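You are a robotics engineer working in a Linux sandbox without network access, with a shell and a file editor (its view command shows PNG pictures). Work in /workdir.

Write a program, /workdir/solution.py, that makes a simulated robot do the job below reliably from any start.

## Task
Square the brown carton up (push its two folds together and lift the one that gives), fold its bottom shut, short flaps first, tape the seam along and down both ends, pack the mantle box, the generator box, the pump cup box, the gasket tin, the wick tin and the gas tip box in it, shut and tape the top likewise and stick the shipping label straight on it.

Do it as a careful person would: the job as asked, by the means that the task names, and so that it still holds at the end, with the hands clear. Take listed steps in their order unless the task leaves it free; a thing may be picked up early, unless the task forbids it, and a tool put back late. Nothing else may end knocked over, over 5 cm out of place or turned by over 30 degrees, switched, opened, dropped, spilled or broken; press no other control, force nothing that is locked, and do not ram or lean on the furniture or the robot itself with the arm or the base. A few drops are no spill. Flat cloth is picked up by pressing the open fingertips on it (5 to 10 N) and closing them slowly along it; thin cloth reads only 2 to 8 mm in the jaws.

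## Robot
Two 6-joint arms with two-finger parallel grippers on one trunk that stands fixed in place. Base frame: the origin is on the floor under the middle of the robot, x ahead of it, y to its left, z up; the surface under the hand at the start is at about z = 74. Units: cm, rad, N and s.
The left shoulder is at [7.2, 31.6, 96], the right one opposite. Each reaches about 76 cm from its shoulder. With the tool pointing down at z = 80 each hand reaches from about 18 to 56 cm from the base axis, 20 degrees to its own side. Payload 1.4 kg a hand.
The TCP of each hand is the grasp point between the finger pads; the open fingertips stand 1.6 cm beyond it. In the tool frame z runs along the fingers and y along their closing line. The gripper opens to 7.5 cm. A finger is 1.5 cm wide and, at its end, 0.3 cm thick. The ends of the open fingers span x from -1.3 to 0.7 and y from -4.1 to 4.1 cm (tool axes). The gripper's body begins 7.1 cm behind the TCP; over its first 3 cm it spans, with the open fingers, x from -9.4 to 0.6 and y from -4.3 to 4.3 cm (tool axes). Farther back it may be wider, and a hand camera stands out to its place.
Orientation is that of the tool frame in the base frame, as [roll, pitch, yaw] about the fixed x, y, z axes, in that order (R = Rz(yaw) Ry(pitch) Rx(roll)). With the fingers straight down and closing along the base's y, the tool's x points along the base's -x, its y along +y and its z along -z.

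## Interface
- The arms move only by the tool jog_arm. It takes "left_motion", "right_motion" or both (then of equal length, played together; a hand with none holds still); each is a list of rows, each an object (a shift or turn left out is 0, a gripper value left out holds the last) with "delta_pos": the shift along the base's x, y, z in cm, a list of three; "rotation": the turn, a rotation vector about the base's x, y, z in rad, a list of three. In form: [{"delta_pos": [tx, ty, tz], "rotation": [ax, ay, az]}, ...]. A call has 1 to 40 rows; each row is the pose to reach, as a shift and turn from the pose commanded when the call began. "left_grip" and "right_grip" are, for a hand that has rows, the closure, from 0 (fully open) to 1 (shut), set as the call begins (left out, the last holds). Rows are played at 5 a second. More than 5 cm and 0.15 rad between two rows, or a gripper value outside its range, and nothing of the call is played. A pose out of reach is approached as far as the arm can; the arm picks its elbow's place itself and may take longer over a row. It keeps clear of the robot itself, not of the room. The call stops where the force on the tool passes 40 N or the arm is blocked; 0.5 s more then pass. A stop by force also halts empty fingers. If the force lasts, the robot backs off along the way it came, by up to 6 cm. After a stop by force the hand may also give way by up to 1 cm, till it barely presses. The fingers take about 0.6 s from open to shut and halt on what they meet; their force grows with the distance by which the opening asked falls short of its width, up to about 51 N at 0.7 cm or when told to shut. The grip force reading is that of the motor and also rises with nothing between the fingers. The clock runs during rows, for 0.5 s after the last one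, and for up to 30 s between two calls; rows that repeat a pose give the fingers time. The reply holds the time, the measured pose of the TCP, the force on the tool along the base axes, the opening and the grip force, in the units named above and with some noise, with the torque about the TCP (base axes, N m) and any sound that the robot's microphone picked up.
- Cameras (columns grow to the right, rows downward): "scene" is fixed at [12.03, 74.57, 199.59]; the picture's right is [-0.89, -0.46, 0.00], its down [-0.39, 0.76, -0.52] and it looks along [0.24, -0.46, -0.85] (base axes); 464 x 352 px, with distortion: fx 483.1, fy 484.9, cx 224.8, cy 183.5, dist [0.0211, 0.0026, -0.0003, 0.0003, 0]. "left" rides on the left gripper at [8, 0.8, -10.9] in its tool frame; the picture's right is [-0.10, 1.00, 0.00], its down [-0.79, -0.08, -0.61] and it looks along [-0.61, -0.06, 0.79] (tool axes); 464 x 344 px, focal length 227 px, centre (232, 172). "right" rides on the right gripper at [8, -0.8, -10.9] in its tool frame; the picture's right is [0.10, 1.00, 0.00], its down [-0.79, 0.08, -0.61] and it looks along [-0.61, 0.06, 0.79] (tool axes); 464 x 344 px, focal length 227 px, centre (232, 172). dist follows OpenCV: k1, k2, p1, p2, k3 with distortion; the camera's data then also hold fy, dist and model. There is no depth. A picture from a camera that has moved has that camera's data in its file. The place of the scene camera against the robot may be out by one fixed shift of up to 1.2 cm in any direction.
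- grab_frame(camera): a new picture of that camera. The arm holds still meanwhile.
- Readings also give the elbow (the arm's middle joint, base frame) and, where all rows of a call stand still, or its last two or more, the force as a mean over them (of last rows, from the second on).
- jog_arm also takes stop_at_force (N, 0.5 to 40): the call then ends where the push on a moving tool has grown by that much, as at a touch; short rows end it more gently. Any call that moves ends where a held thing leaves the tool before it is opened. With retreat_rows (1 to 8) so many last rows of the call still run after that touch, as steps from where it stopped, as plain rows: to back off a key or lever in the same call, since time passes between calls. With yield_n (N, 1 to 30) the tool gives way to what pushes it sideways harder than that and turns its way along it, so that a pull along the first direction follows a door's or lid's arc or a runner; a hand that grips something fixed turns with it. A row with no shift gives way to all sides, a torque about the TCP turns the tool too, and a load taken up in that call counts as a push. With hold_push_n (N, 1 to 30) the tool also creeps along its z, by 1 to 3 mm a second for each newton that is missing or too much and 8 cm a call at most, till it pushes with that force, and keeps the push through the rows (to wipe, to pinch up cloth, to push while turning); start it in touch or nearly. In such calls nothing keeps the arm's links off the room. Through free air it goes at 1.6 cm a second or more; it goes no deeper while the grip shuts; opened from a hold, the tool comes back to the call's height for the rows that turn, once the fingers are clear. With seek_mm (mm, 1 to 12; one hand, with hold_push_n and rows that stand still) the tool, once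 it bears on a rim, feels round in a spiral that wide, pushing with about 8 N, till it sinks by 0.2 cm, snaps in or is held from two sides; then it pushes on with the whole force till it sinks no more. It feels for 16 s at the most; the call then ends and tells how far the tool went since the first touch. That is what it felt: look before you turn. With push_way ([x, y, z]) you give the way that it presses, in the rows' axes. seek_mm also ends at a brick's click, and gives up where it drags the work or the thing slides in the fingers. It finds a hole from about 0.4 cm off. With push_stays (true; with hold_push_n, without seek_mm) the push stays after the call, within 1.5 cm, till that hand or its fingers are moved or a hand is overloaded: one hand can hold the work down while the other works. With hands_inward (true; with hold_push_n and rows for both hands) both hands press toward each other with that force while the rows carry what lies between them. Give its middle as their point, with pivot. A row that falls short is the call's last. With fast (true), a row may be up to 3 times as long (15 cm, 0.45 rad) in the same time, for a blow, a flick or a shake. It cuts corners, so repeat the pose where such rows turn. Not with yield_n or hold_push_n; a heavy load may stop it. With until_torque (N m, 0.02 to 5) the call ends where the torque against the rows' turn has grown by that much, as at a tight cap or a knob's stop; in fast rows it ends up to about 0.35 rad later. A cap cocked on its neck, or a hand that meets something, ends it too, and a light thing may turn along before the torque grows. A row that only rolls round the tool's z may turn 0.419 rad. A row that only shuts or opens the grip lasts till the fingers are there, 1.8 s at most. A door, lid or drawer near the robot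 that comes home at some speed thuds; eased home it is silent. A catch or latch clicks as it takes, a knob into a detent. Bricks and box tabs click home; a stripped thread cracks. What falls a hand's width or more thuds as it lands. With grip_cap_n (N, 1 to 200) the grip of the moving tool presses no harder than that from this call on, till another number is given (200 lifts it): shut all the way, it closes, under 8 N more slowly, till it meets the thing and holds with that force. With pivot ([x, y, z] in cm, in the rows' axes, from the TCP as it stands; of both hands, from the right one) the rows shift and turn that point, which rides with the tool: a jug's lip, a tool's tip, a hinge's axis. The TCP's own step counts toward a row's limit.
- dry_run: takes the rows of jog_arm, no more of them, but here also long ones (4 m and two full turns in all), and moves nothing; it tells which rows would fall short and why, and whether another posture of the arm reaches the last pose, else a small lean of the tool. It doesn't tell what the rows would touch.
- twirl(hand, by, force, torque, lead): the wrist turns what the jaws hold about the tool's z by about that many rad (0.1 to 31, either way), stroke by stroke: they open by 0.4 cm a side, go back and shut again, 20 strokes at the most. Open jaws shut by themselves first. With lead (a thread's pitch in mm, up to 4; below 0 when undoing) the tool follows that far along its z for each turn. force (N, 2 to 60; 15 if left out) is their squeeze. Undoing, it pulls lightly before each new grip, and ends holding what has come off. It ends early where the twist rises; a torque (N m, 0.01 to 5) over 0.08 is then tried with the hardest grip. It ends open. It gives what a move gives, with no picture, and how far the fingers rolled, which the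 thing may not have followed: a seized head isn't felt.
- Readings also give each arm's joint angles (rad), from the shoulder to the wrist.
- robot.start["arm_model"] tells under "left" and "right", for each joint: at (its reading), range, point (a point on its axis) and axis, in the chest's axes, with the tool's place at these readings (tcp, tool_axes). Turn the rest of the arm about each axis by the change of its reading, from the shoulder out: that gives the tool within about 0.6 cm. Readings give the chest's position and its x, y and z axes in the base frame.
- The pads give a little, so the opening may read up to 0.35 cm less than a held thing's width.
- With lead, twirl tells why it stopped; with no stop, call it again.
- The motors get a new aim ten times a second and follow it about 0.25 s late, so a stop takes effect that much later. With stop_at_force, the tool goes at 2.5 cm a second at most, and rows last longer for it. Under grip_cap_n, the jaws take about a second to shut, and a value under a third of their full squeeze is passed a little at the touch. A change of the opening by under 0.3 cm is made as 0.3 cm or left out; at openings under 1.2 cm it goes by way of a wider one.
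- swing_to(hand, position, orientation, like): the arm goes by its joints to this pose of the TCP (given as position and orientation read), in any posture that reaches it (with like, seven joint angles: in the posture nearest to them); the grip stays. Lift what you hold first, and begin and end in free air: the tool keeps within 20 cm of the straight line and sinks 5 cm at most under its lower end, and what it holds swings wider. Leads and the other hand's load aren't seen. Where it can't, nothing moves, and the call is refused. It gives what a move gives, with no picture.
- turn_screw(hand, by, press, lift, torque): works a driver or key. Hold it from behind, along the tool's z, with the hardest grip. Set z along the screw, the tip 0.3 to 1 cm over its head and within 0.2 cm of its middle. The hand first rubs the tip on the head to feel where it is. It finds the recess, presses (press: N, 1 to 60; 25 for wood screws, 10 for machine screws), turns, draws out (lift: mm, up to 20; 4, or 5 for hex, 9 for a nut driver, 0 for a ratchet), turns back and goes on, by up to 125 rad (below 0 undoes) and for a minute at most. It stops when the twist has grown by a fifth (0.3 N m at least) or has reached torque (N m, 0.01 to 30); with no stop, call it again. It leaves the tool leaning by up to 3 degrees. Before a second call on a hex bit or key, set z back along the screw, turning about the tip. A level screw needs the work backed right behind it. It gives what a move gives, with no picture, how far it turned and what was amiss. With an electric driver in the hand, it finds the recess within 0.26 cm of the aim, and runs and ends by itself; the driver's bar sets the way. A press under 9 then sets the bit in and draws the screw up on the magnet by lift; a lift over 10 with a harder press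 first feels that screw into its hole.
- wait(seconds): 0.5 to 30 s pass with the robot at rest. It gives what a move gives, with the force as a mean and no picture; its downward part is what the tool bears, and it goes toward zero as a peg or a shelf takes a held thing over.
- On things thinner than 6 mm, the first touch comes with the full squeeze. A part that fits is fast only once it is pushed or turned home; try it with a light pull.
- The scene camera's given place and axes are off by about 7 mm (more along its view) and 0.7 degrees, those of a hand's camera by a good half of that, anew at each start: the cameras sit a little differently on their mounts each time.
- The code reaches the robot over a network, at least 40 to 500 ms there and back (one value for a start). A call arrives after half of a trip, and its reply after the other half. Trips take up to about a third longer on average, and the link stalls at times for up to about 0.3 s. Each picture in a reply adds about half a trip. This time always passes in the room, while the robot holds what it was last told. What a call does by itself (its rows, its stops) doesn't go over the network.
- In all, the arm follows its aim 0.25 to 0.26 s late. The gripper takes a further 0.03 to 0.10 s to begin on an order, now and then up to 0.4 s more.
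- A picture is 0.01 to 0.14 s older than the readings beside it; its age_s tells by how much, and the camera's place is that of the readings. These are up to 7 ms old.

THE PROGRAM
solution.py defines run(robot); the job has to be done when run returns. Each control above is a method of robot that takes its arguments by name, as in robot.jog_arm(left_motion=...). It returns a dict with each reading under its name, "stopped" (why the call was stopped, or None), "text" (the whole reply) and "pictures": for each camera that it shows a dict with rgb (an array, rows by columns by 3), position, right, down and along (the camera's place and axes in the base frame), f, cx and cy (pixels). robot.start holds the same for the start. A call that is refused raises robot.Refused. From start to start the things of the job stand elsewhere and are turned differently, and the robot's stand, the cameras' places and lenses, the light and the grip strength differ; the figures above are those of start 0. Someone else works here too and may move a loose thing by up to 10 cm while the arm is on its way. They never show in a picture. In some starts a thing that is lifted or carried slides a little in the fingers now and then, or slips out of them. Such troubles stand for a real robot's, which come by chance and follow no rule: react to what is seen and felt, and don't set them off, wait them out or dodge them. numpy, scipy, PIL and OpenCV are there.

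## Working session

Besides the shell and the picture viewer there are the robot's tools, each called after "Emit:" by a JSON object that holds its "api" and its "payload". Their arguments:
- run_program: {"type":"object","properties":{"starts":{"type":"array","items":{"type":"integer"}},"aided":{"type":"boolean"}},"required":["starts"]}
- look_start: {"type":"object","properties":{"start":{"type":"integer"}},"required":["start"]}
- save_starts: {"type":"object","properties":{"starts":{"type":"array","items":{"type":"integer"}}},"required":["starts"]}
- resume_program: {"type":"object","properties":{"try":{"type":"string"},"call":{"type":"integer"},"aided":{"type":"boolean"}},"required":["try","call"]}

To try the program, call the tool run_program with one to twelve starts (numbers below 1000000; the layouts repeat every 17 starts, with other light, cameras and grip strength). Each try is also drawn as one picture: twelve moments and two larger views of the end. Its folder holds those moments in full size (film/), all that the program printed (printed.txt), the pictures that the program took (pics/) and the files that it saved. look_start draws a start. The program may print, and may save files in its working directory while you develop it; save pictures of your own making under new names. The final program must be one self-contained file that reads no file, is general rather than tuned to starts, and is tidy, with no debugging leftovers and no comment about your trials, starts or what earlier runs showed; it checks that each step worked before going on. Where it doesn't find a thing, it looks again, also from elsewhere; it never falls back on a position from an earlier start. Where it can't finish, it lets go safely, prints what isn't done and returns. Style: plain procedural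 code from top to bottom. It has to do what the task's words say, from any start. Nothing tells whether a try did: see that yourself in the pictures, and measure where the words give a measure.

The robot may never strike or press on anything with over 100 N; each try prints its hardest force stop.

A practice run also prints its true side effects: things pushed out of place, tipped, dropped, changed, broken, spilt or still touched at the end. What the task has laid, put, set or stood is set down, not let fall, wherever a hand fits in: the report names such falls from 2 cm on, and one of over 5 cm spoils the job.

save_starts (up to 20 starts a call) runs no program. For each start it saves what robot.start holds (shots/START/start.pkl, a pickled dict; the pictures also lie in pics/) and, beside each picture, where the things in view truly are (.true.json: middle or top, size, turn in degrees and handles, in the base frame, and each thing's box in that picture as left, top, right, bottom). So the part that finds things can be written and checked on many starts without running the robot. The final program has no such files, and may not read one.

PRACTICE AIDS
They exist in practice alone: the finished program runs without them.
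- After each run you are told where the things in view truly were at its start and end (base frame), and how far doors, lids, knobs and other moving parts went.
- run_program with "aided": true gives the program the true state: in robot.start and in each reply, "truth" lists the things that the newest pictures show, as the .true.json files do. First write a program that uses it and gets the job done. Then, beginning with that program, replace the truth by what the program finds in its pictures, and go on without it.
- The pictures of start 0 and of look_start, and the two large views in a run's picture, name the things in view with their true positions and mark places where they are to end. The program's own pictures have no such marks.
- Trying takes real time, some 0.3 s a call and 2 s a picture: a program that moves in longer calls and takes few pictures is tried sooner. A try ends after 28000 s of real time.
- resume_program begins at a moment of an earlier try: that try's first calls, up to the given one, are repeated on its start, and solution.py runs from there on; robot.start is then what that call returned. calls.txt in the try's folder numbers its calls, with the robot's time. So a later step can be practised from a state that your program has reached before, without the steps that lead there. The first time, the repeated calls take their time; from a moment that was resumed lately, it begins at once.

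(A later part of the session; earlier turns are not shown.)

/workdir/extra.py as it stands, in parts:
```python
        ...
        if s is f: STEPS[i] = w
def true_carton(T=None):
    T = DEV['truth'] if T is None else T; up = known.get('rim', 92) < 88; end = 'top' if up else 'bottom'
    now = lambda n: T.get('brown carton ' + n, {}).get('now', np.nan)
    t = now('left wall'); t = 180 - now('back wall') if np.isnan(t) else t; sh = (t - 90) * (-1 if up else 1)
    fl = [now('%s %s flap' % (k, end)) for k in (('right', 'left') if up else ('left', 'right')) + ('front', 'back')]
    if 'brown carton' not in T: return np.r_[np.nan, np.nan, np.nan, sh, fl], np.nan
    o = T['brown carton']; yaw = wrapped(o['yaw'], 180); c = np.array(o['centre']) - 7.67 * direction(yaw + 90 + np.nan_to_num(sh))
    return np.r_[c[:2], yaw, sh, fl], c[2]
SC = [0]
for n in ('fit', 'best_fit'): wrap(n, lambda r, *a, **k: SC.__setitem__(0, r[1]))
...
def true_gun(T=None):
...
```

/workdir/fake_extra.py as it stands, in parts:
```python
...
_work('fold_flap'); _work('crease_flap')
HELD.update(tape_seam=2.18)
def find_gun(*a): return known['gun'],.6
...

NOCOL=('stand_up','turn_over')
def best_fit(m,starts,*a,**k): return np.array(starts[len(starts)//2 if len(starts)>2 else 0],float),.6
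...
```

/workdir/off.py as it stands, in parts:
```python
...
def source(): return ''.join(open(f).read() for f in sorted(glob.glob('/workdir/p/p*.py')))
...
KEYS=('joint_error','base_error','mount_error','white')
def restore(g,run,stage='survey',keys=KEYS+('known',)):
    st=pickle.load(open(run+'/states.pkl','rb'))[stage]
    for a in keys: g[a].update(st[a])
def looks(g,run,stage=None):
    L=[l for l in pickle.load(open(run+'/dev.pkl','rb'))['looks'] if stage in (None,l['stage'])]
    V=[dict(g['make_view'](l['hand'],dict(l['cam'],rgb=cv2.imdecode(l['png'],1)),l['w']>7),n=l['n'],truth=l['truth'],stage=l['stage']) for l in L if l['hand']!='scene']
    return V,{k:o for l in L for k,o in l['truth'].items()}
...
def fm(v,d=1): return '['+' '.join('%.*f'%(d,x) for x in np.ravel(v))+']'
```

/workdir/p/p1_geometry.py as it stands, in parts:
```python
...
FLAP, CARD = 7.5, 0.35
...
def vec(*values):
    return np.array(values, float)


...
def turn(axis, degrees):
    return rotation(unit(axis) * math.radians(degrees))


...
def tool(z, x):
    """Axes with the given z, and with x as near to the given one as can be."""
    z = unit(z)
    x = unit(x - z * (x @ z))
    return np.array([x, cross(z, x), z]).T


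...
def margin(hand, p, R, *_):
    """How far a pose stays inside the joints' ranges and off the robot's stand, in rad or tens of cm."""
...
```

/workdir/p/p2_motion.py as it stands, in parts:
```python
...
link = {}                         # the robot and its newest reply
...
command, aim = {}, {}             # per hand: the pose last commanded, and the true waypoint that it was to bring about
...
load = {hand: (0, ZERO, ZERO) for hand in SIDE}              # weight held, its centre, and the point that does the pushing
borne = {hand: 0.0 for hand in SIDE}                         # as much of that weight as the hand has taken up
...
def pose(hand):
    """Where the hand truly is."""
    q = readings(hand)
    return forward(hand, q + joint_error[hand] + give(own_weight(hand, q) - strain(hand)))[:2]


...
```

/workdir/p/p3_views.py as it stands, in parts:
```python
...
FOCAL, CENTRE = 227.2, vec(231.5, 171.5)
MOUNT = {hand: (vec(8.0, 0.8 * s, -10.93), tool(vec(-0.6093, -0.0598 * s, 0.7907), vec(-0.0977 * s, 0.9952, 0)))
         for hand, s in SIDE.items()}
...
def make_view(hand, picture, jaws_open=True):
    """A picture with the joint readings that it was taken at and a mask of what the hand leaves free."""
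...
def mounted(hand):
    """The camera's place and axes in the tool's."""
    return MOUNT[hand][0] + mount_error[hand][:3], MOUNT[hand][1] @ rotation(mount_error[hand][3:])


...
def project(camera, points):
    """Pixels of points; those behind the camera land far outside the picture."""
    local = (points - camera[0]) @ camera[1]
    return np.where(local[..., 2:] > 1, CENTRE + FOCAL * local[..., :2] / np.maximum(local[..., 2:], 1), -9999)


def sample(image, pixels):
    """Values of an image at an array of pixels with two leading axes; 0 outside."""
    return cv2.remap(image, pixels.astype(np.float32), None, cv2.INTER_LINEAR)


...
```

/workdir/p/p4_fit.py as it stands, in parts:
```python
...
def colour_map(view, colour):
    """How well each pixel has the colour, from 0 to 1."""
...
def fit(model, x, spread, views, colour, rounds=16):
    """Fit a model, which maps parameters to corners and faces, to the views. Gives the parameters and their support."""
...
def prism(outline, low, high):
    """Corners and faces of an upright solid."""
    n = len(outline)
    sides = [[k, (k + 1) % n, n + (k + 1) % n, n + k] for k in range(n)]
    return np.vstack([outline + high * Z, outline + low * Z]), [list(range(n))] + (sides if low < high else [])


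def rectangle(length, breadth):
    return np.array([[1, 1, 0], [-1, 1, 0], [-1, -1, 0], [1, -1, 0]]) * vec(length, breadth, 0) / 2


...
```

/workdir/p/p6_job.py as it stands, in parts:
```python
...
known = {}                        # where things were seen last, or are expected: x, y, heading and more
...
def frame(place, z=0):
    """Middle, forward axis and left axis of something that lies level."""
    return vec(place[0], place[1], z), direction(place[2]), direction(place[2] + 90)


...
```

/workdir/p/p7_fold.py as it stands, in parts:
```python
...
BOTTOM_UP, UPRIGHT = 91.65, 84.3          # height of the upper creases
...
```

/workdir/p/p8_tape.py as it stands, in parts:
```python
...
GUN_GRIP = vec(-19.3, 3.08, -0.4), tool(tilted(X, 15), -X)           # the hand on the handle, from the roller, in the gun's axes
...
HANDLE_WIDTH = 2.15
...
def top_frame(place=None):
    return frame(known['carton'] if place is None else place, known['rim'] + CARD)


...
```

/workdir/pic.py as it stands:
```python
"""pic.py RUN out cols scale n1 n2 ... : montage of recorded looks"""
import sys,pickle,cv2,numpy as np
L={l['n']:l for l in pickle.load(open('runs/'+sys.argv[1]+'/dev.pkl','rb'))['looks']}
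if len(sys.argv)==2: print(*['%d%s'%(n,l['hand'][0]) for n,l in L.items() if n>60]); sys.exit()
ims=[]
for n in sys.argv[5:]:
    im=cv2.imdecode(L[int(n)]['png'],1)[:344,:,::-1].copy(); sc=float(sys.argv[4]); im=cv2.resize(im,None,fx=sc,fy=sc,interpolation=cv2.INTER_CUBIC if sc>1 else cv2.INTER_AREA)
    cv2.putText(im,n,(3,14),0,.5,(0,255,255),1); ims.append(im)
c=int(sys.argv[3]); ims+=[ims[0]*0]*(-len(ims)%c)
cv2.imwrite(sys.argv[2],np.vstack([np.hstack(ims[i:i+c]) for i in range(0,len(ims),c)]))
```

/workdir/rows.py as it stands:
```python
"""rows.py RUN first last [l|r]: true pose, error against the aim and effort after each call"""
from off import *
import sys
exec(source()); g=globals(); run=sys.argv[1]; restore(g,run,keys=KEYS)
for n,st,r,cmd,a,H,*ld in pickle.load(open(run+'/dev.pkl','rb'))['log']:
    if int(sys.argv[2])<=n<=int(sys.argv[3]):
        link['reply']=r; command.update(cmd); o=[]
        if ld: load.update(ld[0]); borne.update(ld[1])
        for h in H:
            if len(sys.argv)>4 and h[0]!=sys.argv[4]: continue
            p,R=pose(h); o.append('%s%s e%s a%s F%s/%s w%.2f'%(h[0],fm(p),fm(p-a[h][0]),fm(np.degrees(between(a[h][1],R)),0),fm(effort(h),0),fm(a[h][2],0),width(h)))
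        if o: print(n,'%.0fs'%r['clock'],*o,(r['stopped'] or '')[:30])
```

```bash
cd /workdir; grep -h "gun \[" runs/136_start11/log.txt runs/136_start7/log.txt runs/136_start10/log.txt | cut -c1-175; python3 pic.py 136_start11; grep -n "277\|276\|278\|279\|280" runs/136_start1/log.txt | head; python3 rows.py runs/136_start1 272 285 l;  python3 rows.py runs/136_start7 270 283 l
```

```text
168 gun [12.7 -4.6 5.0]rip est [13.8 0.0 -4.2] 7 true [13.5 1.5 -3.7] 8 side 6 skew -1/-2 F [-5 -1 -0] [39.4 -7.2] [13 0 90 90 90 90]
172 gun [9.0 1.1 15.0]rip est [9.7 -0.1 1.1] 15 true [9.3 1.5 1.2] 16 side 5 skew 2/0 F [0 -1 -8] [39.4 -7.3] [13 0 90 90 90 90]
177 gun [-2.5 1.1 44.0]rip est [-1.7 -0.2 1.3] 44 true [-2.1 1.5 1.2] 44 side 6 skew 4/0 F [-2 -2 -7] [39.4 -7.3] [13 0 90 90 90 90]
390 gun [12.7 -4.6 5.0] est [13.0 0.2 -4.0] 5 true [13.0 2.5 -3.3] 7 side 8 skew -5/-3 F [-7 -1 -0] [43.4 -5.1] [11 -0 90 90 90 90]
425 gun [12.7 -4.6 5.0]rip est [13.0 -0.2 -4.0] 6 true [12.9 0.1 -3.4] 7 side 2 skew -3/-4 F [-7 -1 -1] [43.4 -5.3] [11 -0 90 90 90 90]
429 gun [9.0 1.1 15.0]rip est [9.2 -0.8 0.7] 15 true [9.0 -0.6 1.0] 16 side -0 skew 0/0 F [1 -0 -8] [43.3 -5.3] [11 -0 90 90 90 90]
434 gun [-2.5 1.1 44.0]rip est [-2.5 -0.6 1.2] 44 true [-2.8 -0.4 1.0] 44 side 0 skew 1/-0 F [-1 -1 -8] [43.3 -5.3] [11 -0 90 90 90 90]
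200 gun [12.7 -4.6 5.0]rip est [12.8 -0.0 -4.7] 5 true [12.8 0.3 -4.4] 6 side 1 skew -4/-4 F [-6 -1 0] [39.5 -7.3] [13 -0 90 90 90 90]
204 gun [9.0 1.1 15.0]rip est [8.8 -0.6 1.1] 15 true [8.6 -0.3 1.1] 16 side -0 skew -1/-0 F [-0 -1 -8] [39.5 -7.3] [13 -0 90 90 90 90]
209 gun [-2.5 1.1 44.0]rip est [-2.8 -0.4 1.3] 44 true [-3.1 -0.1 1.1] 45 side 0 skew 0/-0 F [-1 -1 -8] [39.5 -7.3] [13 nan 90 90 90 90]
441 gun [12.7 -4.6 5.0]rip est [12.6 -0.1 -4.3] 5 true [12.8 1.3 -5.0] 6 side 5 skew 1/-1 F [-5 -0 -0] [42.4 -5.8] [10 0 92 90 90 90]
445 gun [9.0 1.1 15.0]rip est [9.0 0.3 2.0] 16 true [9.5 1.7 1.2] 18 side 6 skew 1/1 F [1 0 -11] [42.4 -5.8] [10 0 93 93 90 90]
450 gun [-2.5 1.1 44.0]rip snap est [-2.4 -0.2 2.0] 45 true [-1.9 1.3 1.1] 46 side 5 skew 3/0 F [0 1 -11] [42.4 -5.8] [10 0 93 93 90 90]
486 gun [12.7 -4.6 5.0]rip est [13.1 -0.2 -4.2] 5 true [13.3 -0.1 -4.3] 7 side 2 skew -3/-3 F [-4 1 -1] [43.8 -5.2] [10 0 93 93 90 90]
490 gun [9.0 1.1 15.0]rip est [9.1 -0.0 1.4] 15 true [9.4 -0.0 1.0] 17 side 2 skew 0/1 F [0 -0 -10] [43.8 -5.2] [10 0 93 93 90 90]
495 gun [-2.5 1.1 44.0]rip est [-1.9 -0.5 1.6] 45 true [-1.6 -0.4 1.1] 46 side 0 skew -0/0 F [-0 -0 -9] [43.9 -5.1] [10 0 93 93 90 90]
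166 gun [12.7 -4.6 5.0]rip est [13.7 -0.0 -4.2] 7 true [12.9 0.4 -3.9] 9 side 1 skew -6/-6 F [-6 -1 0] [39.7 -7.4] [13 -1 94 92 90 90]
170 gun [9.0 1.1 15.0]rip est [9.2 -0.8 0.8] 13 true [9.3 -0.3 1.1] 15 side -1 skew -2/-3 F [-0 -0 -8] [39.7 -7.4] [13 -1 94 93 90 90]
175 gun [-2.5 1.1 44.0]rip est [-2.1 -0.2 1.1] 43 true [-2.4 0.5 1.0] 44 side 0 skew 0/0 F [-2 -2 -6] [39.6 -7.3] [13 -1 94 93 90 90]
388 gun [12.7 -4.6 5.0]rip est [13.8 -0.3 -3.7] 8 true [13.1 0.1 -3.3] 9 side 1 skew -2/-3 F [-5 -0 -1] [41.1 -5.3] [12 1 94 92 90 90]
392 gun [9.0 1.1 15.0]rip est [10.1 -0.4 0.9] 15 true [10.3 -0.1 1.0] 17 side -0 skew -0/0 F [0 -0 -9] [41.1 -5.3] [12 1 94 92 90 90]
397 gun [-2.5 1.1 44.0]rip est [-1.2 -0.6 1.1] 45 true [-1.2 -0.1 1.0] 45 side -0 skew -0/-0 F [-1 -1 -8] [41.1 -5.3] [12 1 94 92 90 90]
69l 70r 78l 79r 85l 86r 92l 93r 108l 109r 124l 125r 133l 134r 140l 141r 147l 148r 150r 152r 167s 168r 171s 172r 176s 177r 192l 193r 195l 203l 204r 213l 214r 216l 226l 227r 229l 239l 240r 242l 252l 253r 255l 265l 266r 268l 278l 279r 281l 291l 292r 300l 301r 307l 308r 314l 315r 330l 331r 346l 347r 355l 356r 362l 363r 369l 370r 372r 374r 389s 390r 404l 405r 407r 409r 424s 425r 428s 429r 433s 434r 449l 450r 452l 454r 456r 464r 465s 466r 482s 483r 485l 486r
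58:277 ! stopped in row 6 (left hand): the held thing left the tool; the commanded pose is now the measured one 
59:280 item gas  [65.2 42.1 70.8 -0.3] 0.51 [65.3 42.4 76.5 71.0]
272 764s l[61.2 42.7 87.7] e[-0.2 -0.2 0.1] a[-0 0 -0] F[1 0 -1]/[0 0 0] w7.45 
274 768s l[65.4 42.5 81.0] e[-0.5 -0.1 -0.0] a[-1 1 -0] F[1 0 -1]/[0 0 0] w6.85 
275 770s l[67.2 42.0 77.6] e[0.1 -0.1 0.4] a[-0 -0 -0] F[0 0 -1]/[0 0 0] w6.85 
276 774s l[67.2 42.1 77.5] e[0.1 -0.1 0.3] a[-0 0 0] F[0 0 -0]/[0 0 0] w4.16 
277 777s l[64.1 42.6 82.5] e[3.2 -0.4 -6.0] a[-0 1 -0] F[-6 1 8]/[0 0 0] w1.62 stopped in row 6 (left hand): 
278 780s l[61.6 43.0 87.1] e[0.1 0.1 -0.5] a[0 0 0] F[-0 -0 1]/[0 0 0] w7.50 
279 784s l[61.4 42.9 87.7] e[-0.1 -0.1 0.2] a[-0 0 -0] F[1 0 -1]/[0 0 0] w7.50 
281 788s l[59.5 42.9 87.8] e[-0.2 -0.1 0.0] a[-0 0 -0] F[1 0 -1]/[0 0 0] w7.50 
283 792s l[63.5 42.4 81.2] e[-0.2 -0.2 0.0] a[-0 0 -0] F[0 0 -0]/[0 0 0] w6.80 
284 794s l[64.8 42.2 77.6] e[-0.0 -0.0 0.3] a[-0 -0 -0] F[1 0 -1]/[0 0 0] w6.80 
285 799s l[65.1 42.2 77.5] e[0.3 -0.1 0.2] a[0 -0 0] F[0 -0 -0]/[0 0 0] w4.16 
270 653s l[42.9 46.6 88.6] e[-0.1 -0.1 -0.2] a[-0 0 0] F[-0 0 -1]/[0 0 0] w7.46 
272 656s l[44.9 47.6 81.7] e[-0.1 -0.1 -0.1] a[-0 0 0] F[0 0 1]/[0 0 0] w5.18 
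273 658s l[44.8 47.5 77.8] e[-0.2 -0.2 -0.0] a[-0 0 0] F[-0 -0 -1]/[0 0 0] w5.18 
274 663s l[44.8 47.5 77.5] e[-0.3 -0.2 -0.3] a[-0 0 0] F[-0 0 -0]/[0 0 0] w2.54 
275 665s l[43.9 47.1 85.6] e[1.0 0.3 -4.2] a[-0 0 0] F[-2 0 15]/[0 0 0] w0.00 stopped in row 7 (left hand): 
276 667s l[43.2 46.9 88.6] e[0.0 0.0 -0.2] a[0 0 0] F[-0 0 2]/[0 0 0] w7.49 
277 670s l[42.9 46.8 88.9] e[-0.3 -0.0 0.1] a[-0 1 0] F[0 0 -1]/[0 0 0] w7.49 
279 674s l[44.5 48.0 88.9] e[-0.2 -0.1 0.1] a[0 0 0] F[-0 -0 -1]/[0 0 0] w7.49 
281 678s l[46.3 49.0 81.9] e[-0.2 0.0 0.1] a[-0 1 0] F[0 0 -1]/[0 0 0] w5.21 
282 680s l[46.3 49.0 77.8] e[-0.2 0.0 0.0] a[0 0 0] F[0 0 -1]/[0 0 0] w5.21 
283 684s l[46.2 49.0 77.5] e[-0.3 -0.0 -0.3] a[-0 1 0] F[0 0 -0]/[0 0 0] w2.54 
```

```bash
cd /workdir; python3 pic.py 136_start11 t0.png 3 0.9 168 390 425 152 172 429
```

```text
(no output)
```

View /workdir/t0.png

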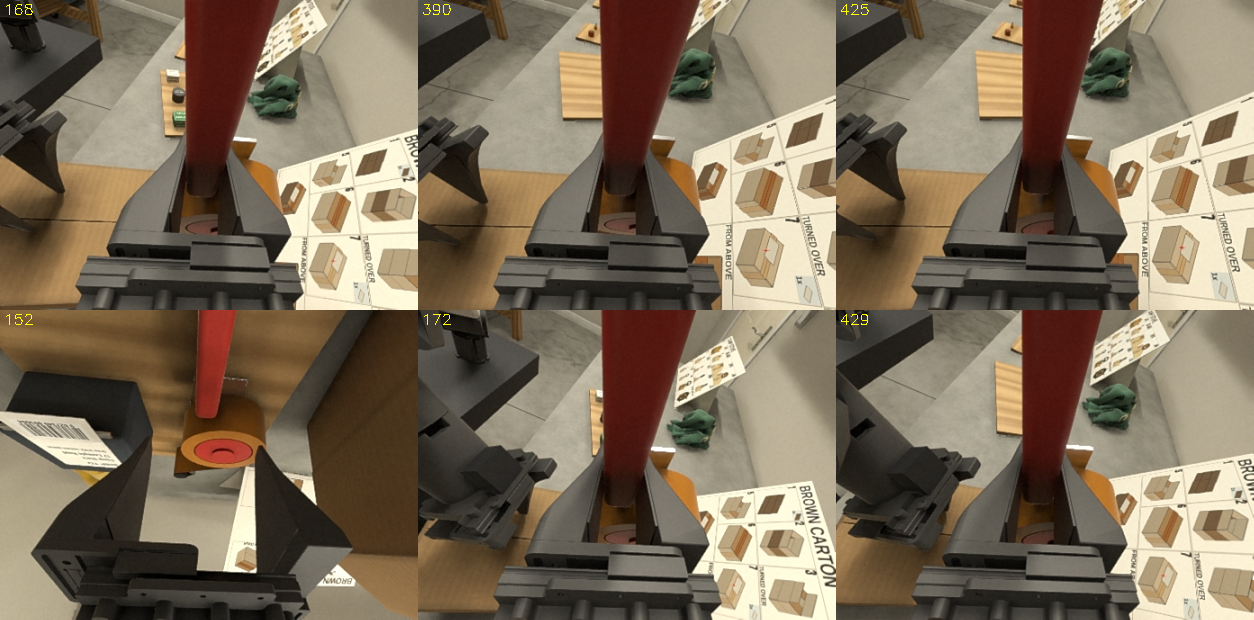

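```bash
cd /workdir; cat off.py; cat > an23.py <<'P'
from off import *
import sys,glob
exec(source()); g=globals()
def handle(view):
    red=colour_map(view,'red'); rows=np.arange(4,150,5)
    place,axes=mounted('right'); pts=[]
    for r in rows:
        line=red[r]>0.5
        if not line[235]: continue
        a=235-np.argmin(line[235::-1]); b=235+np.argmin(line[235:])
        w=red[r,a-2:b+3].sum(); mid=(a+b)/2
        pts.append(place+axes@(np.r_[(np.array([mid,r])-CENTRE)/FOCAL,1]*FOCAL*HANDLE_WIDTH/w))
    return np.array(pts)
for run in sorted(sum([glob.glob('runs/%s_start*'%r) for r in sys.argv[1:]],[])):
    try: D=pickle.load(open(run+'/dev.pkl','rb')); restore(g,run,keys=KEYS)
    except Exception as e: continue
    S={l['n']:l for l in D['looks']}; LG={e[0]:e for e in D['log']}
    for l in D['looks']:
        if l['hand']=='right' and l['stage'].startswith('tape') and l['n']-1 in S and S[l['n']-1]['hand']=='scene' and l['n']-2 in LG:
            T=dict(S[l['n']-1]['truth'],**l['truth']); tg=true_gun(T)
            if not tg or LG[l['n']-2][4]['right'][2][2]<-1: continue
            n,st,r,cmd,a,H,*ld=LG[l['n']-2]; link['reply']=r; command.update(cmd); load.update(ld[0]); borne.update(ld[1]); p,R=pose('right')
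            v=make_view('right',dict(l['cam'],rgb=cv2.imdecode(l['png'],1)),False)
            P=handle(v)@GUN_GRIP[1].T+GUN_GRIP[0]       # gun axes
            k,c=np.polyfit(P[:,0]+19.3,P[:,2],1); res=np.std(P[:,2]-k*(P[:,0]+19.3)-c)
            tr=GUN_GRIP[1]@R.T@(tg[0]-p)+GUN_GRIP[0]
            print(run[5:],l['n'],len(P),'f %.1f..%.1f t %.2f slope %.1f at grip %.2f res %.2f pred %.2f'%(P[0,0],P[-1,0],P[:,1].mean(),np.degrees(k),c,res,c+19.3*k),'true roller',fm(tr))
P
python3 an23.py 127 132 136; python3 pic.py 136_start11 t0.png 3 0.9 192 193 195 449 450 452
```

```text
"""offline access to a run"""
import glob,pickle,cv2,numpy as np,json,os
np.set_printoptions(precision=2,suppress=True,linewidth=170)
def source(): return ''.join(open(f).read() for f in sorted(glob.glob('/workdir/p/p*.py')))
def folder(s): return glob.glob('/workdir/runs/11[234]_start%d'%s)[0]
KEYS=('joint_error','base_error','mount_error','white')
def restore(g,run,stage='survey',keys=KEYS+('known',)):
    st=pickle.load(open(run+'/states.pkl','rb'))[stage]
    for a in keys: g[a].update(st[a])
def looks(g,run,stage=None):
    L=[l for l in pickle.load(open(run+'/dev.pkl','rb'))['looks'] if stage in (None,l['stage'])]
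    V=[dict(g['make_view'](l['hand'],dict(l['cam'],rgb=cv2.imdecode(l['png'],1)),l['w']>7),n=l['n'],truth=l['truth'],stage=l['stage']) for l in L if l['hand']!='scene']
    return V,{k:o for l in L for k,o in l['truth'].items()}
def surveyed(g,s,again=False):
    """views of survey s under the present calibration code (cached)"""
    f='/workdir/v/cal_%d.pkl'%s
    if again or not os.path.exists(f):
        for h in g['SIDE']:
            g['joint_error'][h]=np.zeros(6); g['mount_error'][h]=np.zeros(6); g['base_error'][h]=np.zeros(3); g['white'][h]=np.zeros(2); g['command'][h]=(np.zeros(3),np.eye(3))
        V,T=looks(g,folder(s)); keep=g['pose']; g['pose']=lambda h:(); g['calibrate'](V); g['pose']=keep; g['balance'](V)
        pickle.dump({k:g[k] for k in KEYS},open(f,'wb'))
    for k,v in pickle.load(open(f,'rb')).items(): g[k].update(v)
    return looks(g,folder(s))
def fm(v,d=1): return '['+' '.join('%.*f'%(d,x) for x in np.ravel(v))+']'Traceback (most recent call last):
  File "/workdir/an23.py", line 20, in <module>
    T=dict(S[l['n']-1]['truth'],**l['truth']); tg=true_gun(T)
                                                  ^^^^^^^^
NameError: name 'true_gun' is not defined. Did you mean: 'true_up'?
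```

View /workdir/t0.png

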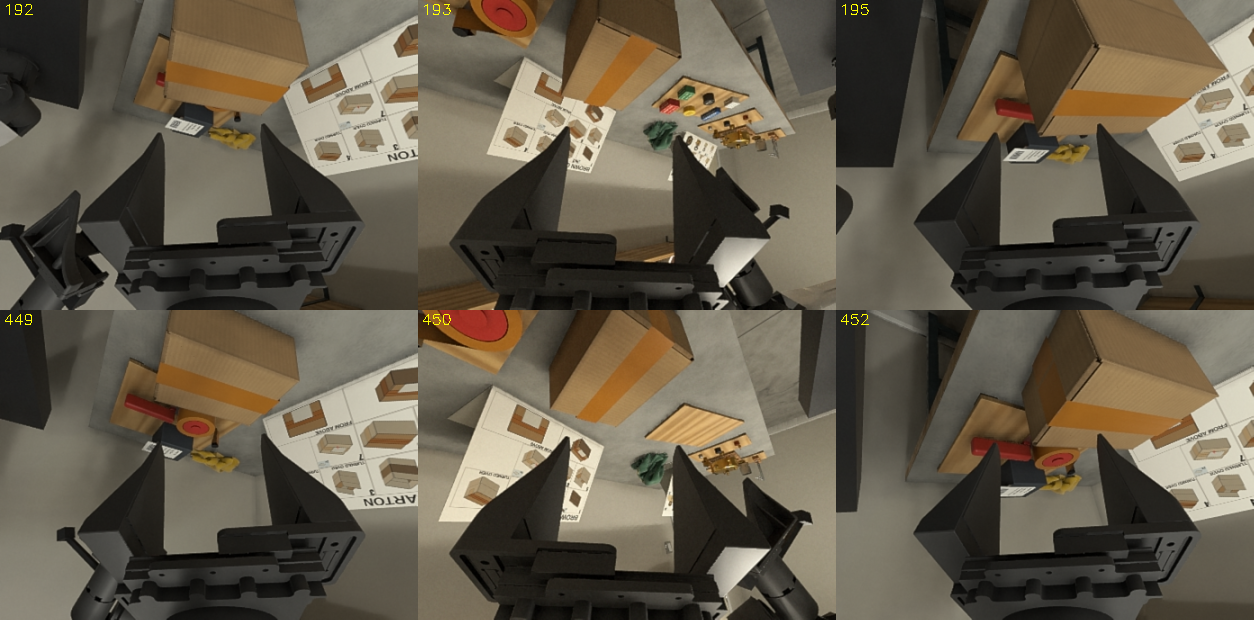

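```bash
cd /workdir; sed -i 's/^exec(source()); g=globals()$/exec(source()); g=globals(); s=open("dev.py").read(); exec(s[s.index("def true_gun"):s.index("def gunpeek")])/' an23.py; python3 an23.py 127 132 136; python3 pic.py 136_start11 t0.png 2 1.4 195 452 203 204; python3 rows.py runs/136_start11 176 184 r
```

```text
180 412s r[14.8 -12.4 103.9] e[0.2 0.1 0.1] a[0 1 -0] F[-3 -5 4]/[0 0 0] w2.17 
181 420s r[18.7 -11.6 104.4] e[-0.3 0.0 0.3] a[1 -0 0] F[0 -2 -0]/[0 0 0] w2.17 
183 430s r[35.9 -15.1 111.7] e[0.1 -0.0 -0.1] a[-0 -0 -0] F[-1 -1 1]/[0 0 0] w2.17 
184 437s r[42.0 -28.0 85.9] e[0.0 -0.2 0.2] a[-0 -0 0] F[3 -0 -3]/[0 0 0] w2.17 Traceback (most recent call last):
  File "/workdir/an23.py", line 3, in <module>
    exec(source()); g=globals(); s=open("dev.py").read(); exec(s[s.index("def true_gun"):s.index("def gunpeek")])
                                                                 ~~~~~~~^^^^^^^^^^^^^^^^
ValueError: substring not found
```

View /workdir/t0.png

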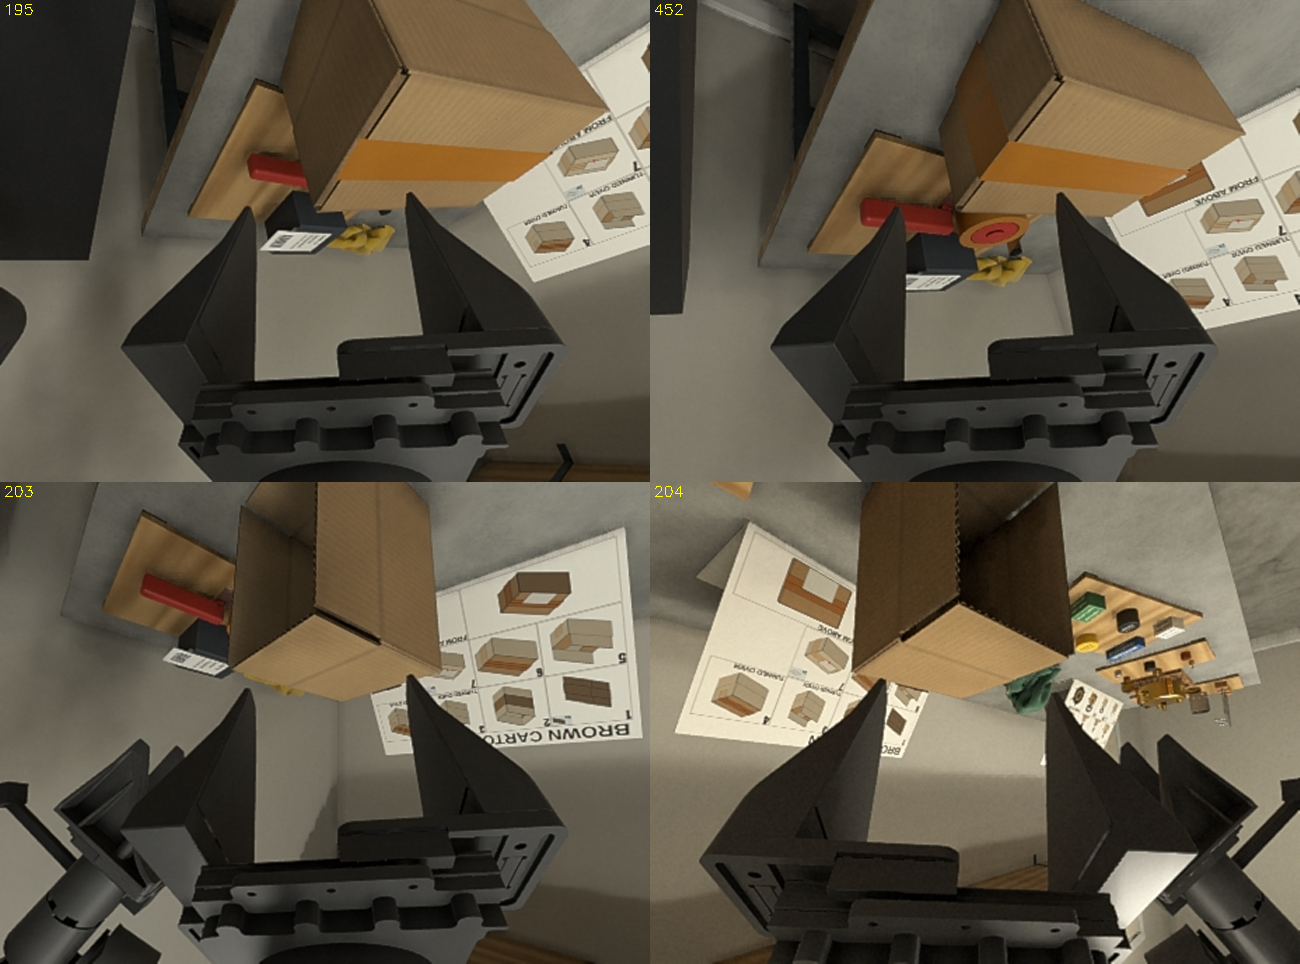

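```bash
cd /workdir; sed -i 's/open("dev.py")/open("extra.py")/' an23.py; python3 an23.py 127 132 136
```

```text
132_start1 158 30 f -28.2..-22.7 t 3.00 slope -7.5 at grip 0.86 res 0.43 pred -1.65 true roller [-0.7 -0.0 -2.4]
132_start1 163 30 f -28.2..-22.7 t 2.98 slope -7.6 at grip 0.85 res 0.42 pred -1.70 true roller [-0.7 -0.1 -2.2]
132_start1 168 30 f -28.2..-22.7 t 2.99 slope -7.6 at grip 0.84 res 0.38 pred -1.72 true roller [-0.6 -0.1 -2.2]
132_start3 166 30 f -27.7..-22.6 t 3.09 slope -4.2 at grip 1.05 res 0.08 pred -0.38 true roller [0.5 -0.9 0.2]
132_start6 166 30 f -27.7..-22.8 t 3.14 slope -2.9 at grip 1.51 res 0.05 pred 0.52 true roller [-0.3 -0.0 -0.2]
132_start6 420 30 f -27.7..-23.0 t 3.15 slope -3.3 at grip 1.67 res 0.04 pred 0.56 true roller [0.1 0.3 -0.2]
132_start8 166 30 f -28.2..-22.4 t 3.09 slope -1.9 at grip 1.04 res 0.05 pred 0.40 true roller [-0.2 -0.2 0.3]
132_start8 377 30 f -28.3..-22.8 t 3.05 slope -1.7 at grip 1.38 res 0.04 pred 0.80 true roller [-0.1 0.0 0.6]
136_start1 159 30 f -28.2..-23.1 t 3.02 slope -4.4 at grip 1.46 res 0.39 pred -0.03 true roller [-0.1 -0.1 -0.8]
136_start1 391 30 f -28.3..-23.4 t 3.09 slope -6.1 at grip 1.33 res 0.03 pred -0.71 true roller [-0.4 0.1 -0.9]
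136_start10 166 30 f -27.9..-22.5 t 3.01 slope -3.4 at grip 0.67 res 0.04 pred -0.46 true roller [-0.4 -0.7 -0.3]
136_start10 388 30 f -28.0..-22.7 t 3.02 slope -3.8 at grip 0.83 res 0.03 pred -0.44 true roller [-0.5 -0.6 -0.4]
136_start11 168 30 f -28.1..-23.0 t 3.09 slope -7.3 at grip 1.07 res 0.04 pred -1.40 true roller [-0.5 -0.3 -1.5]
136_start11 390 30 f -28.2..-23.2 t 3.06 slope -9.4 at grip 1.04 res 0.03 pred -2.12 true roller [-0.7 -0.1 -2.3]
136_start11 425 30 f -27.8..-22.4 t 3.06 slope -3.2 at grip 0.76 res 0.06 pred -0.31 true roller [-0.7 -0.1 -0.3]
136_start3 168 30 f -27.7..-22.4 t 3.04 slope -4.3 at grip 0.94 res 0.07 pred -0.50 true roller [-0.2 -0.8 0.1]
136_start7 200 30 f -27.6..-22.2 t 3.02 slope -2.9 at grip 1.12 res 0.06 pred 0.16 true roller [-0.3 0.0 -0.3]
136_start7 441 30 f -27.8..-22.5 t 3.03 slope -6.7 at grip 1.26 res 0.04 pred -1.01 true roller [0.7 0.1 -1.4]
136_start7 486 30 f -27.7..-22.4 t 3.02 slope -3.2 at grip 1.34 res 0.05 pred 0.27 true roller [0.1 0.2 -0.1]
136_start9 168 30 f -28.5..-23.0 t 3.06 slope -4.8 at grip 0.83 res 0.06 pred -0.78 true roller [-0.3 -0.2 -0.3]
136_start9 381 30 f -28.5..-23.0 t 3.01 slope -5.4 at grip 0.80 res 0.05 pred -1.04 true roller [-0.4 0.0 -0.1]
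```

```bash
cd /workdir; cat > an24.py <<'P'
from off import *
import sys,glob
exec(source()); g=globals(); s=open("extra.py").read(); exec(s[s.index("def true_gun"):s.index("def gunpeek")])
def gauge(view,W,top,sp):
    offset,axes=GUN_GRIP
    handle=prism(rectangle(12.6,W)+vec(-22.85,3.08,0),top,top)
    def model(x): return ((handle[0]-offset)@turn(Y,x[0]).T+vec(0,x[2],x[1]))@axes,handle[1]
    view=dict(view,camera=mounted('right'))
    return fit(model,[2,0,0],[4,sp,0.15],[view],'red')
data=[]
for run in sorted(sum([glob.glob('runs/%s_start*'%r) for r in sys.argv[1:]],[])):
    try: D=pickle.load(open(run+'/dev.pkl','rb')); restore(g,run,keys=KEYS)
    except Exception as e: continue
    S={l['n']:l for l in D['looks']}; LG={e[0]:e for e in D['log']}
    for l in D['looks']:
        if l['hand']=='right' and l['stage'].startswith('tape') and l['n']-1 in S and S[l['n']-1]['hand']=='scene' and l['n']-2 in LG:
            T=dict(S[l['n']-1]['truth'],**l['truth']); tg=true_gun(T)
            if not tg or LG[l['n']-2][4]['right'][2][2]<-1: continue
            n,st,r,cmd,a,H,*ld=LG[l['n']-2]; link['reply']=r; command.update(cmd); load.update(ld[0]); borne.update(ld[1]); p,R=pose('right')
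            v=make_view('right',dict(l['cam'],rgb=cv2.imdecode(l['png'],1)),False)
            tr=GUN_GRIP[1]@R.T@(tg[0]-p)+GUN_GRIP[0]; o=[]
            for W,top,sp in ((2.15,1.0,0.3),(2.15,1.0,0.1)):
                x,sc=gauge(v,W,top,sp); o.append((x,sc,(turn(Y,x[0])@-GUN_GRIP[0]+GUN_GRIP[0])[2]+x[1]))
            print(run[5:],l['n'],*['%s %.2f pred %.2f'%(fm(x,2),sc,pr) for x,sc,pr in o],'true %.2f'%tr[2]); data.append([o[0][2],o[1][2],tr[2]])
d=np.array(data); e=d[:,2:]-d[:,:2]; print(e.mean(0),e.std(0))
P
time python3 an24.py 132 136
```

```text
132_start1 158 [6.33 -0.25 -0.04] 0.57 pred -2.38 [4.93 -0.07 -0.04] 0.56 pred -1.73 true -2.45
132_start1 163 [7.24 -0.37 -0.06] 0.57 pred -2.80 [4.97 -0.07 -0.06] 0.55 pred -1.74 true -2.20
132_start1 168 [6.84 -0.30 -0.05] 0.56 pred -2.60 [4.92 -0.07 -0.05] 0.54 pred -1.72 true -2.15
132_start3 166 [4.12 -0.03 0.02] 0.64 pred -1.42 [4.02 -0.01 0.02] 0.64 pred -1.37 true 0.21
132_start6 166 [2.72 0.45 0.06] 0.60 pred -0.46 [5.29 0.11 0.06] 0.56 pred -1.67 true -0.19
132_start6 420 [4.43 0.43 0.07] 0.58 pred -1.06 [6.78 0.12 0.07] 0.55 pred -2.16 true -0.21
132_start8 166 [1.80 -0.03 0.02] 0.68 pred -0.64 [1.64 -0.01 0.02] 0.69 pred -0.56 true 0.33
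132_start8 377 [2.88 0.15 -0.03] 0.65 pred -0.82 [3.36 0.08 -0.03] 0.64 pred -1.06 true 0.60
136_start1 159 [5.36 0.11 -0.01] 0.59 pred -1.70 [5.92 0.03 -0.01] 0.60 pred -1.96 true -0.78
136_start1 391 [6.20 0.26 0.01] 0.65 pred -1.83 [7.16 0.12 0.01] 0.64 pred -2.29 true -0.86
136_start10 166 [1.49 -0.19 -0.07] 0.66 pred -0.69 [0.21 -0.04 -0.07] 0.65 pred -0.11 true -0.34
136_start10 388 [2.18 -0.03 -0.08] 0.65 pred -0.76 [2.15 -0.02 -0.08] 0.65 pred -0.75 true -0.37
136_start11 168 [7.41 -0.02 0.01] 0.65 pred -2.51 [6.98 0.04 0.01] 0.65 pred -2.31 true -1.45
136_start11 390 [8.72 0.05 -0.02] 0.63 pred -2.88 [8.86 0.03 -0.02] 0.63 pred -2.95 true -2.34
136_start11 425 [2.57 -0.24 -0.02] 0.65 pred -1.11 [1.01 -0.06 -0.02] 0.64 pred -0.40 true -0.31
136_start3 168 [3.71 -0.08 -0.04] 0.64 pred -1.33 [3.59 -0.05 -0.04] 0.64 pred -1.26 true 0.12
136_start7 200 [1.72 0.14 -0.05] 0.64 pred -0.44 [2.40 0.06 -0.05] 0.64 pred -0.75 true -0.29
136_start7 441 [5.32 0.32 -0.04] 0.61 pred -1.47 [6.71 0.13 -0.04] 0.59 pred -2.12 true -1.36
136_start7 486 [2.55 0.28 -0.04] 0.62 pred -0.58 [3.39 0.17 -0.04] 0.60 pred -0.97 true -0.13
136_start9 168 [4.08 -0.16 -0.02] 0.67 pred -1.53 [3.14 -0.03 -0.02] 0.66 pred -1.09 true -0.31
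136_start9 381 [3.43 -0.04 -0.07] 0.61 pred -1.20 [2.87 0.01 -0.06] 0.62 pred -0.95 true -0.12
[0.74 0.73] [0.46 0.73]
real	0m5.700s
user	0m5.742s
sys	0m0.123s
```

```bash
cd /workdir; cat > an25.py <<'P'
"""rectified near walls: after bottom taping, upright before top taping, after top taping"""
from off import *
import sys,glob
exec(source()); g=globals(); s=open("extra.py").read(); exec(s[s.index("def true_carton"):s.index("SC = [0]")])
rows=[]
for run in sys.argv[1:]:
    restore(g,run,keys=KEYS); V,_=looks(g,run); row=[]
    for stage,rim,pick in (('tape_seam',BOTTOM_UP,-1),('turn_over',UPRIGHT,-2),('tape_seam2',UPRIGHT,-1)):
        W=[v for v in V if v['stage']==stage]
        if not W: row.append(np.zeros((180,225,3),np.uint8)); continue
        v=W[pick]; known['rim']=rim; t,z=true_carton(v['truth']); m,A,L=frame(t,rim+CARD)
        if stage=='turn_over': m=m-10.5*Z
        u,w=np.meshgrid(np.arange(7.5,-7.5,-1/15),np.arange(-1,11,1/15))
        P=m-11.35*A+u[...,None]*L+w[...,None]*(Z if stage=='turn_over' else -Z)
        im=sample(v['rgb'],project(v['camera'],P))[...,::-1].copy(); im=np.clip(im*(110/np.median(im[...,1])),0,255).astype(np.uint8)
        for k in range(0,11): cv2.line(im,(0,15+15*k),(20 if k%5==0 else 8,15+15*k),(255,255,255))
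        cv2.putText(im,run[9:],(30,170),0,.5,(0,255,255)); row.append(im)
    rows.append(np.vstack(row))
cv2.imwrite('t0.png',np.hstack(rows))
P
python3 an25.py runs/136_start{1,7,9,10,11} runs/132_start8; grep -h "gun \[12.7" runs/136_start{1,7,9,10,11}/log.txt runs/132_start8/log.txt | sed 's/.*true//' | cut -c1-22 | tr '\n' ' '
```

```text
 [13.2 0.8 -4.7] 7 sid  [13.3 0.6 -3.7] 7 sid  [12.8 0.3 -4.4] 6 sid  [12.8 1.3 -5.0] 6 sid  [13.3 -0.1 -4.3] 7 si  [12.6 0.3 -4.0] 6 sid  [12.6 0.2 -4.0] 6 sid  [12.9 0.4 -3.9] 9 sid  [13.1 0.1 -3.3] 9 sid  [13.5 1.5 -3.7] 8 sid  [13.0 2.5 -3.3] 7 sid  [12.9 0.1 -3.4] 7 sid  [12.6 -0.7 -4.9] 4 F   [12.9 -1.1 -5.5] 4 F  
```

View /workdir/t0.png

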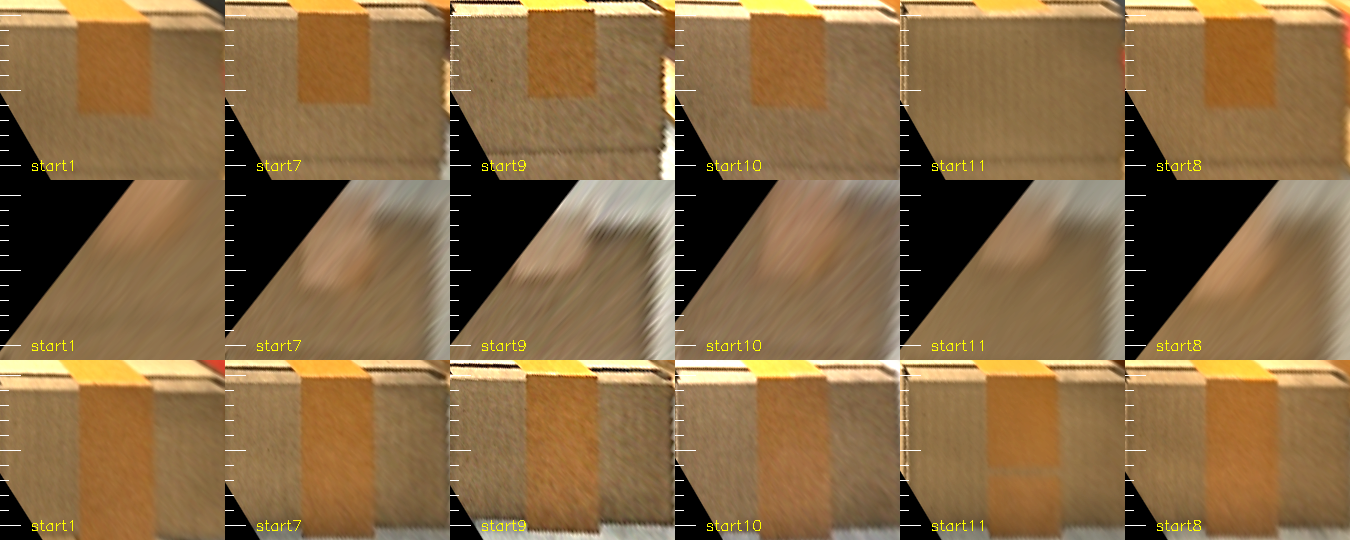

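```bash
cd /workdir; cat sub.py; cat fake_extra.py; cat fk.sh; cat build.py
```

```text
def sub(f,*pairs):
    s=open(f).read()
    for a,b in zip(pairs[::2],pairs[1::2]):
        assert s.count(a)==1,(f,a,s.count(a)); s=s.replace(a,b)
    open(f,'w').write(s)
def redef(f,name,text):
    """replace the top-level function name by text"""
    import re
    s=open(f).read(); m=re.search(r'^def %s\(.*?(?=^\S)'%name,s+'\n#',re.S|re.M); assert m,name
    open(f,'w').write(s[:m.start()]+text.strip('\n')+('\n\n\n' if text.strip() else '')+s[m.end():])
J='p/p6_job.py'
def PEEK(*a): pass
_see=see_carton
def see_carton(*a,**k):
    r=_see(*a,**k)
    if DEV['stage']=='stand_up': known['carton'][3]=-10
    return r
def see_flap(side,expected): known['carton'][4+side]=expected; see_carton()

def _work(name):
    f=globals()[name]
    def w(side): globals()['WORK']=('far','near','left','right')[side]; f(side); globals()['WORK']=None
    globals()[name]=w
_work('fold_flap'); _work('crease_flap')
HELD.update(tape_seam=2.18)
def find_gun(*a): return known['gun'],.6
def find_label(*a): return known['label'],.6*(width('right')>1)

NOCOL=('stand_up','turn_over')
def best_fit(m,starts,*a,**k): return np.array(starts[len(starts)//2 if len(starts)>2 else 0],float),.6
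_g=grasp
def grasp(n):
    r=_g(n); HELD['pack']=r[2]; p,R,_=r
    if GR and DEV.get('gn')!=n: DEV['gn']=n; GR.append('%s %.0f/%.0f'%(n[:4],np.degrees(np.arcsin(R[2,0]))*-1,np.degrees(np.arcsin(R[2,1]))))
    return r
GR=['']
_r=roll
def roll(p): _r(p); return {'rip','snap'} if p[-1][0]<-15 else {'rip'}
def tape_contrasts(): see_carton(); watch(top_frame()[0]-11.35*top_frame()[1]-3*Z,['left'],vec(-15,12,17)); return np.ones(2)
def start_tape(): roll(FAR_WALL); roll(FIRST_TAB); return True
_ff=fold_flaps
def fold_flaps():
    _ff(); known['carton'][0]+=1.1; TP.append(fm(taping_place(),0)+'%.2f'%taping_room(known['carton']))
STEPS[:]=[fold_flaps if f is _ff else f for f in STEPS]
TP=[]
#!/bin/bash
st=$1; shift; L=(${@:-0 1 2 3 4 5 6 7 8 9 10 11 12 13 14 15 16}); n=$(( (${#L[@]}+1)/2 ))
export OMP_NUM_THREADS=1 OPENBLAS_NUM_THREADS=1; : > v/b.txt
python3 fake.py $st ${L[@]:0:$n} > v/a.txt 2>&1 & [ ${#L[@]} -gt 1 ] && python3 fake.py $st ${L[@]:$n} > v/b.txt 2>&1; wait; cat v/a.txt v/b.txt
"""python3 build.py [final | run_folder last_stage_done] [stop_stage] -> solution.py"""
import sys,pickle,base64,os,glob,py_compile
src=''.join(open(f).read() for f in sorted(glob.glob('p/p*.py'))); a=sys.argv[1:]; blob=None
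if a!=['final']:
    if a and a[0].startswith('runs'):
        st=pickle.load(open(a[0]+'/states.pkl','rb'))[a[1]]; a=a[2:]
        blob=base64.b64encode(pickle.dumps(st)).decode(); print('resume call',st['n'])
    src+='\nBLOB=%r\nSTOP=%r\nEXTRA=%r\n'%(blob,a[0] if a else None,open('extra.py').read())+open('dev.py').read()
open('solution.py','w').write(src); py_compile.compile('solution.py',doraise=True)
```

```bash
cd /workdir; cat > an26.py <<'P'
from off import *
exec(source()); g=globals()
for c in ((39.5,-7.3,13),(43.5,-5,10),(45,-5,9),(42,-10,12)):
  for rim in (BOTTOM_UP,UPRIGHT):
    known['carton']=np.array(c); known['rim']=rim
    m,A,L=top_frame(); T=m+11.35*A-2.5*Z; o=[]
    for off in ((7,22,12),(7,24,6),(9,26,10),(6,26,14)):
        place=T+off[0]*A+off[1]*L+off[2]*Z; best=[]
        for roll in range(-180,180,15):
            s=tool(T-place,-Z); s=turn(s[:,2],roll)@s; R=turn(s[:,1],17)@s; p=place-R@MOUNT['left'][0]
            best.append((margin('left',p,R),roll,p))
        b=max(best,key=lambda b:b[0]); o.append('%.2f r%d %s'%(b[0],b[1],fm(b[2],0)))
    print(c,rim,*o,sep=' | ')
P
python3 an26.py
```

```text
(39.5, -7.3, 13) | 91.65 | 0.32 r45 [48 6 98] | 0.33 r30 [48 7 96] | 0.30 r30 [49 10 98] | 0.32 r45 [47 9 100]
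(39.5, -7.3, 13) | 84.3 | 0.35 r30 [48 6 91] | 0.34 r15 [49 7 89] | 0.34 r30 [49 10 91] | 0.33 r30 [48 9 93]
(43.5, -5, 10) | 91.65 | 0.20 r30 [53 7 99] | 0.28 r30 [53 9 96] | 0.18 r30 [54 12 98] | 0.22 r30 [52 11 101]
(43.5, -5, 10) | 84.3 | 0.27 r30 [53 7 91] | 0.32 r30 [53 9 89] | 0.18 r30 [54 12 91] | 0.29 r30 [52 11 93]
(45, -5, 9) | 91.65 | 0.15 r30 [55 7 99] | 0.24 r30 [55 9 96] | 0.14 r30 [56 11 98] | 0.18 r30 [54 11 101]
(45, -5, 9) | 84.3 | 0.23 r30 [55 7 91] | 0.28 r30 [55 9 89] | 0.14 r30 [56 11 91] | 0.26 r30 [54 11 93]
(42, -10, 12) | 91.65 | 0.31 r45 [50 3 98] | 0.32 r30 [51 4 96] | 0.25 r30 [52 7 98] | 0.33 r45 [50 7 100]
(42, -10, 12) | 84.3 | 0.34 r45 [50 3 91] | 0.34 r30 [51 4 89] | 0.31 r30 [52 7 91] | 0.32 r30 [50 6 93]
```

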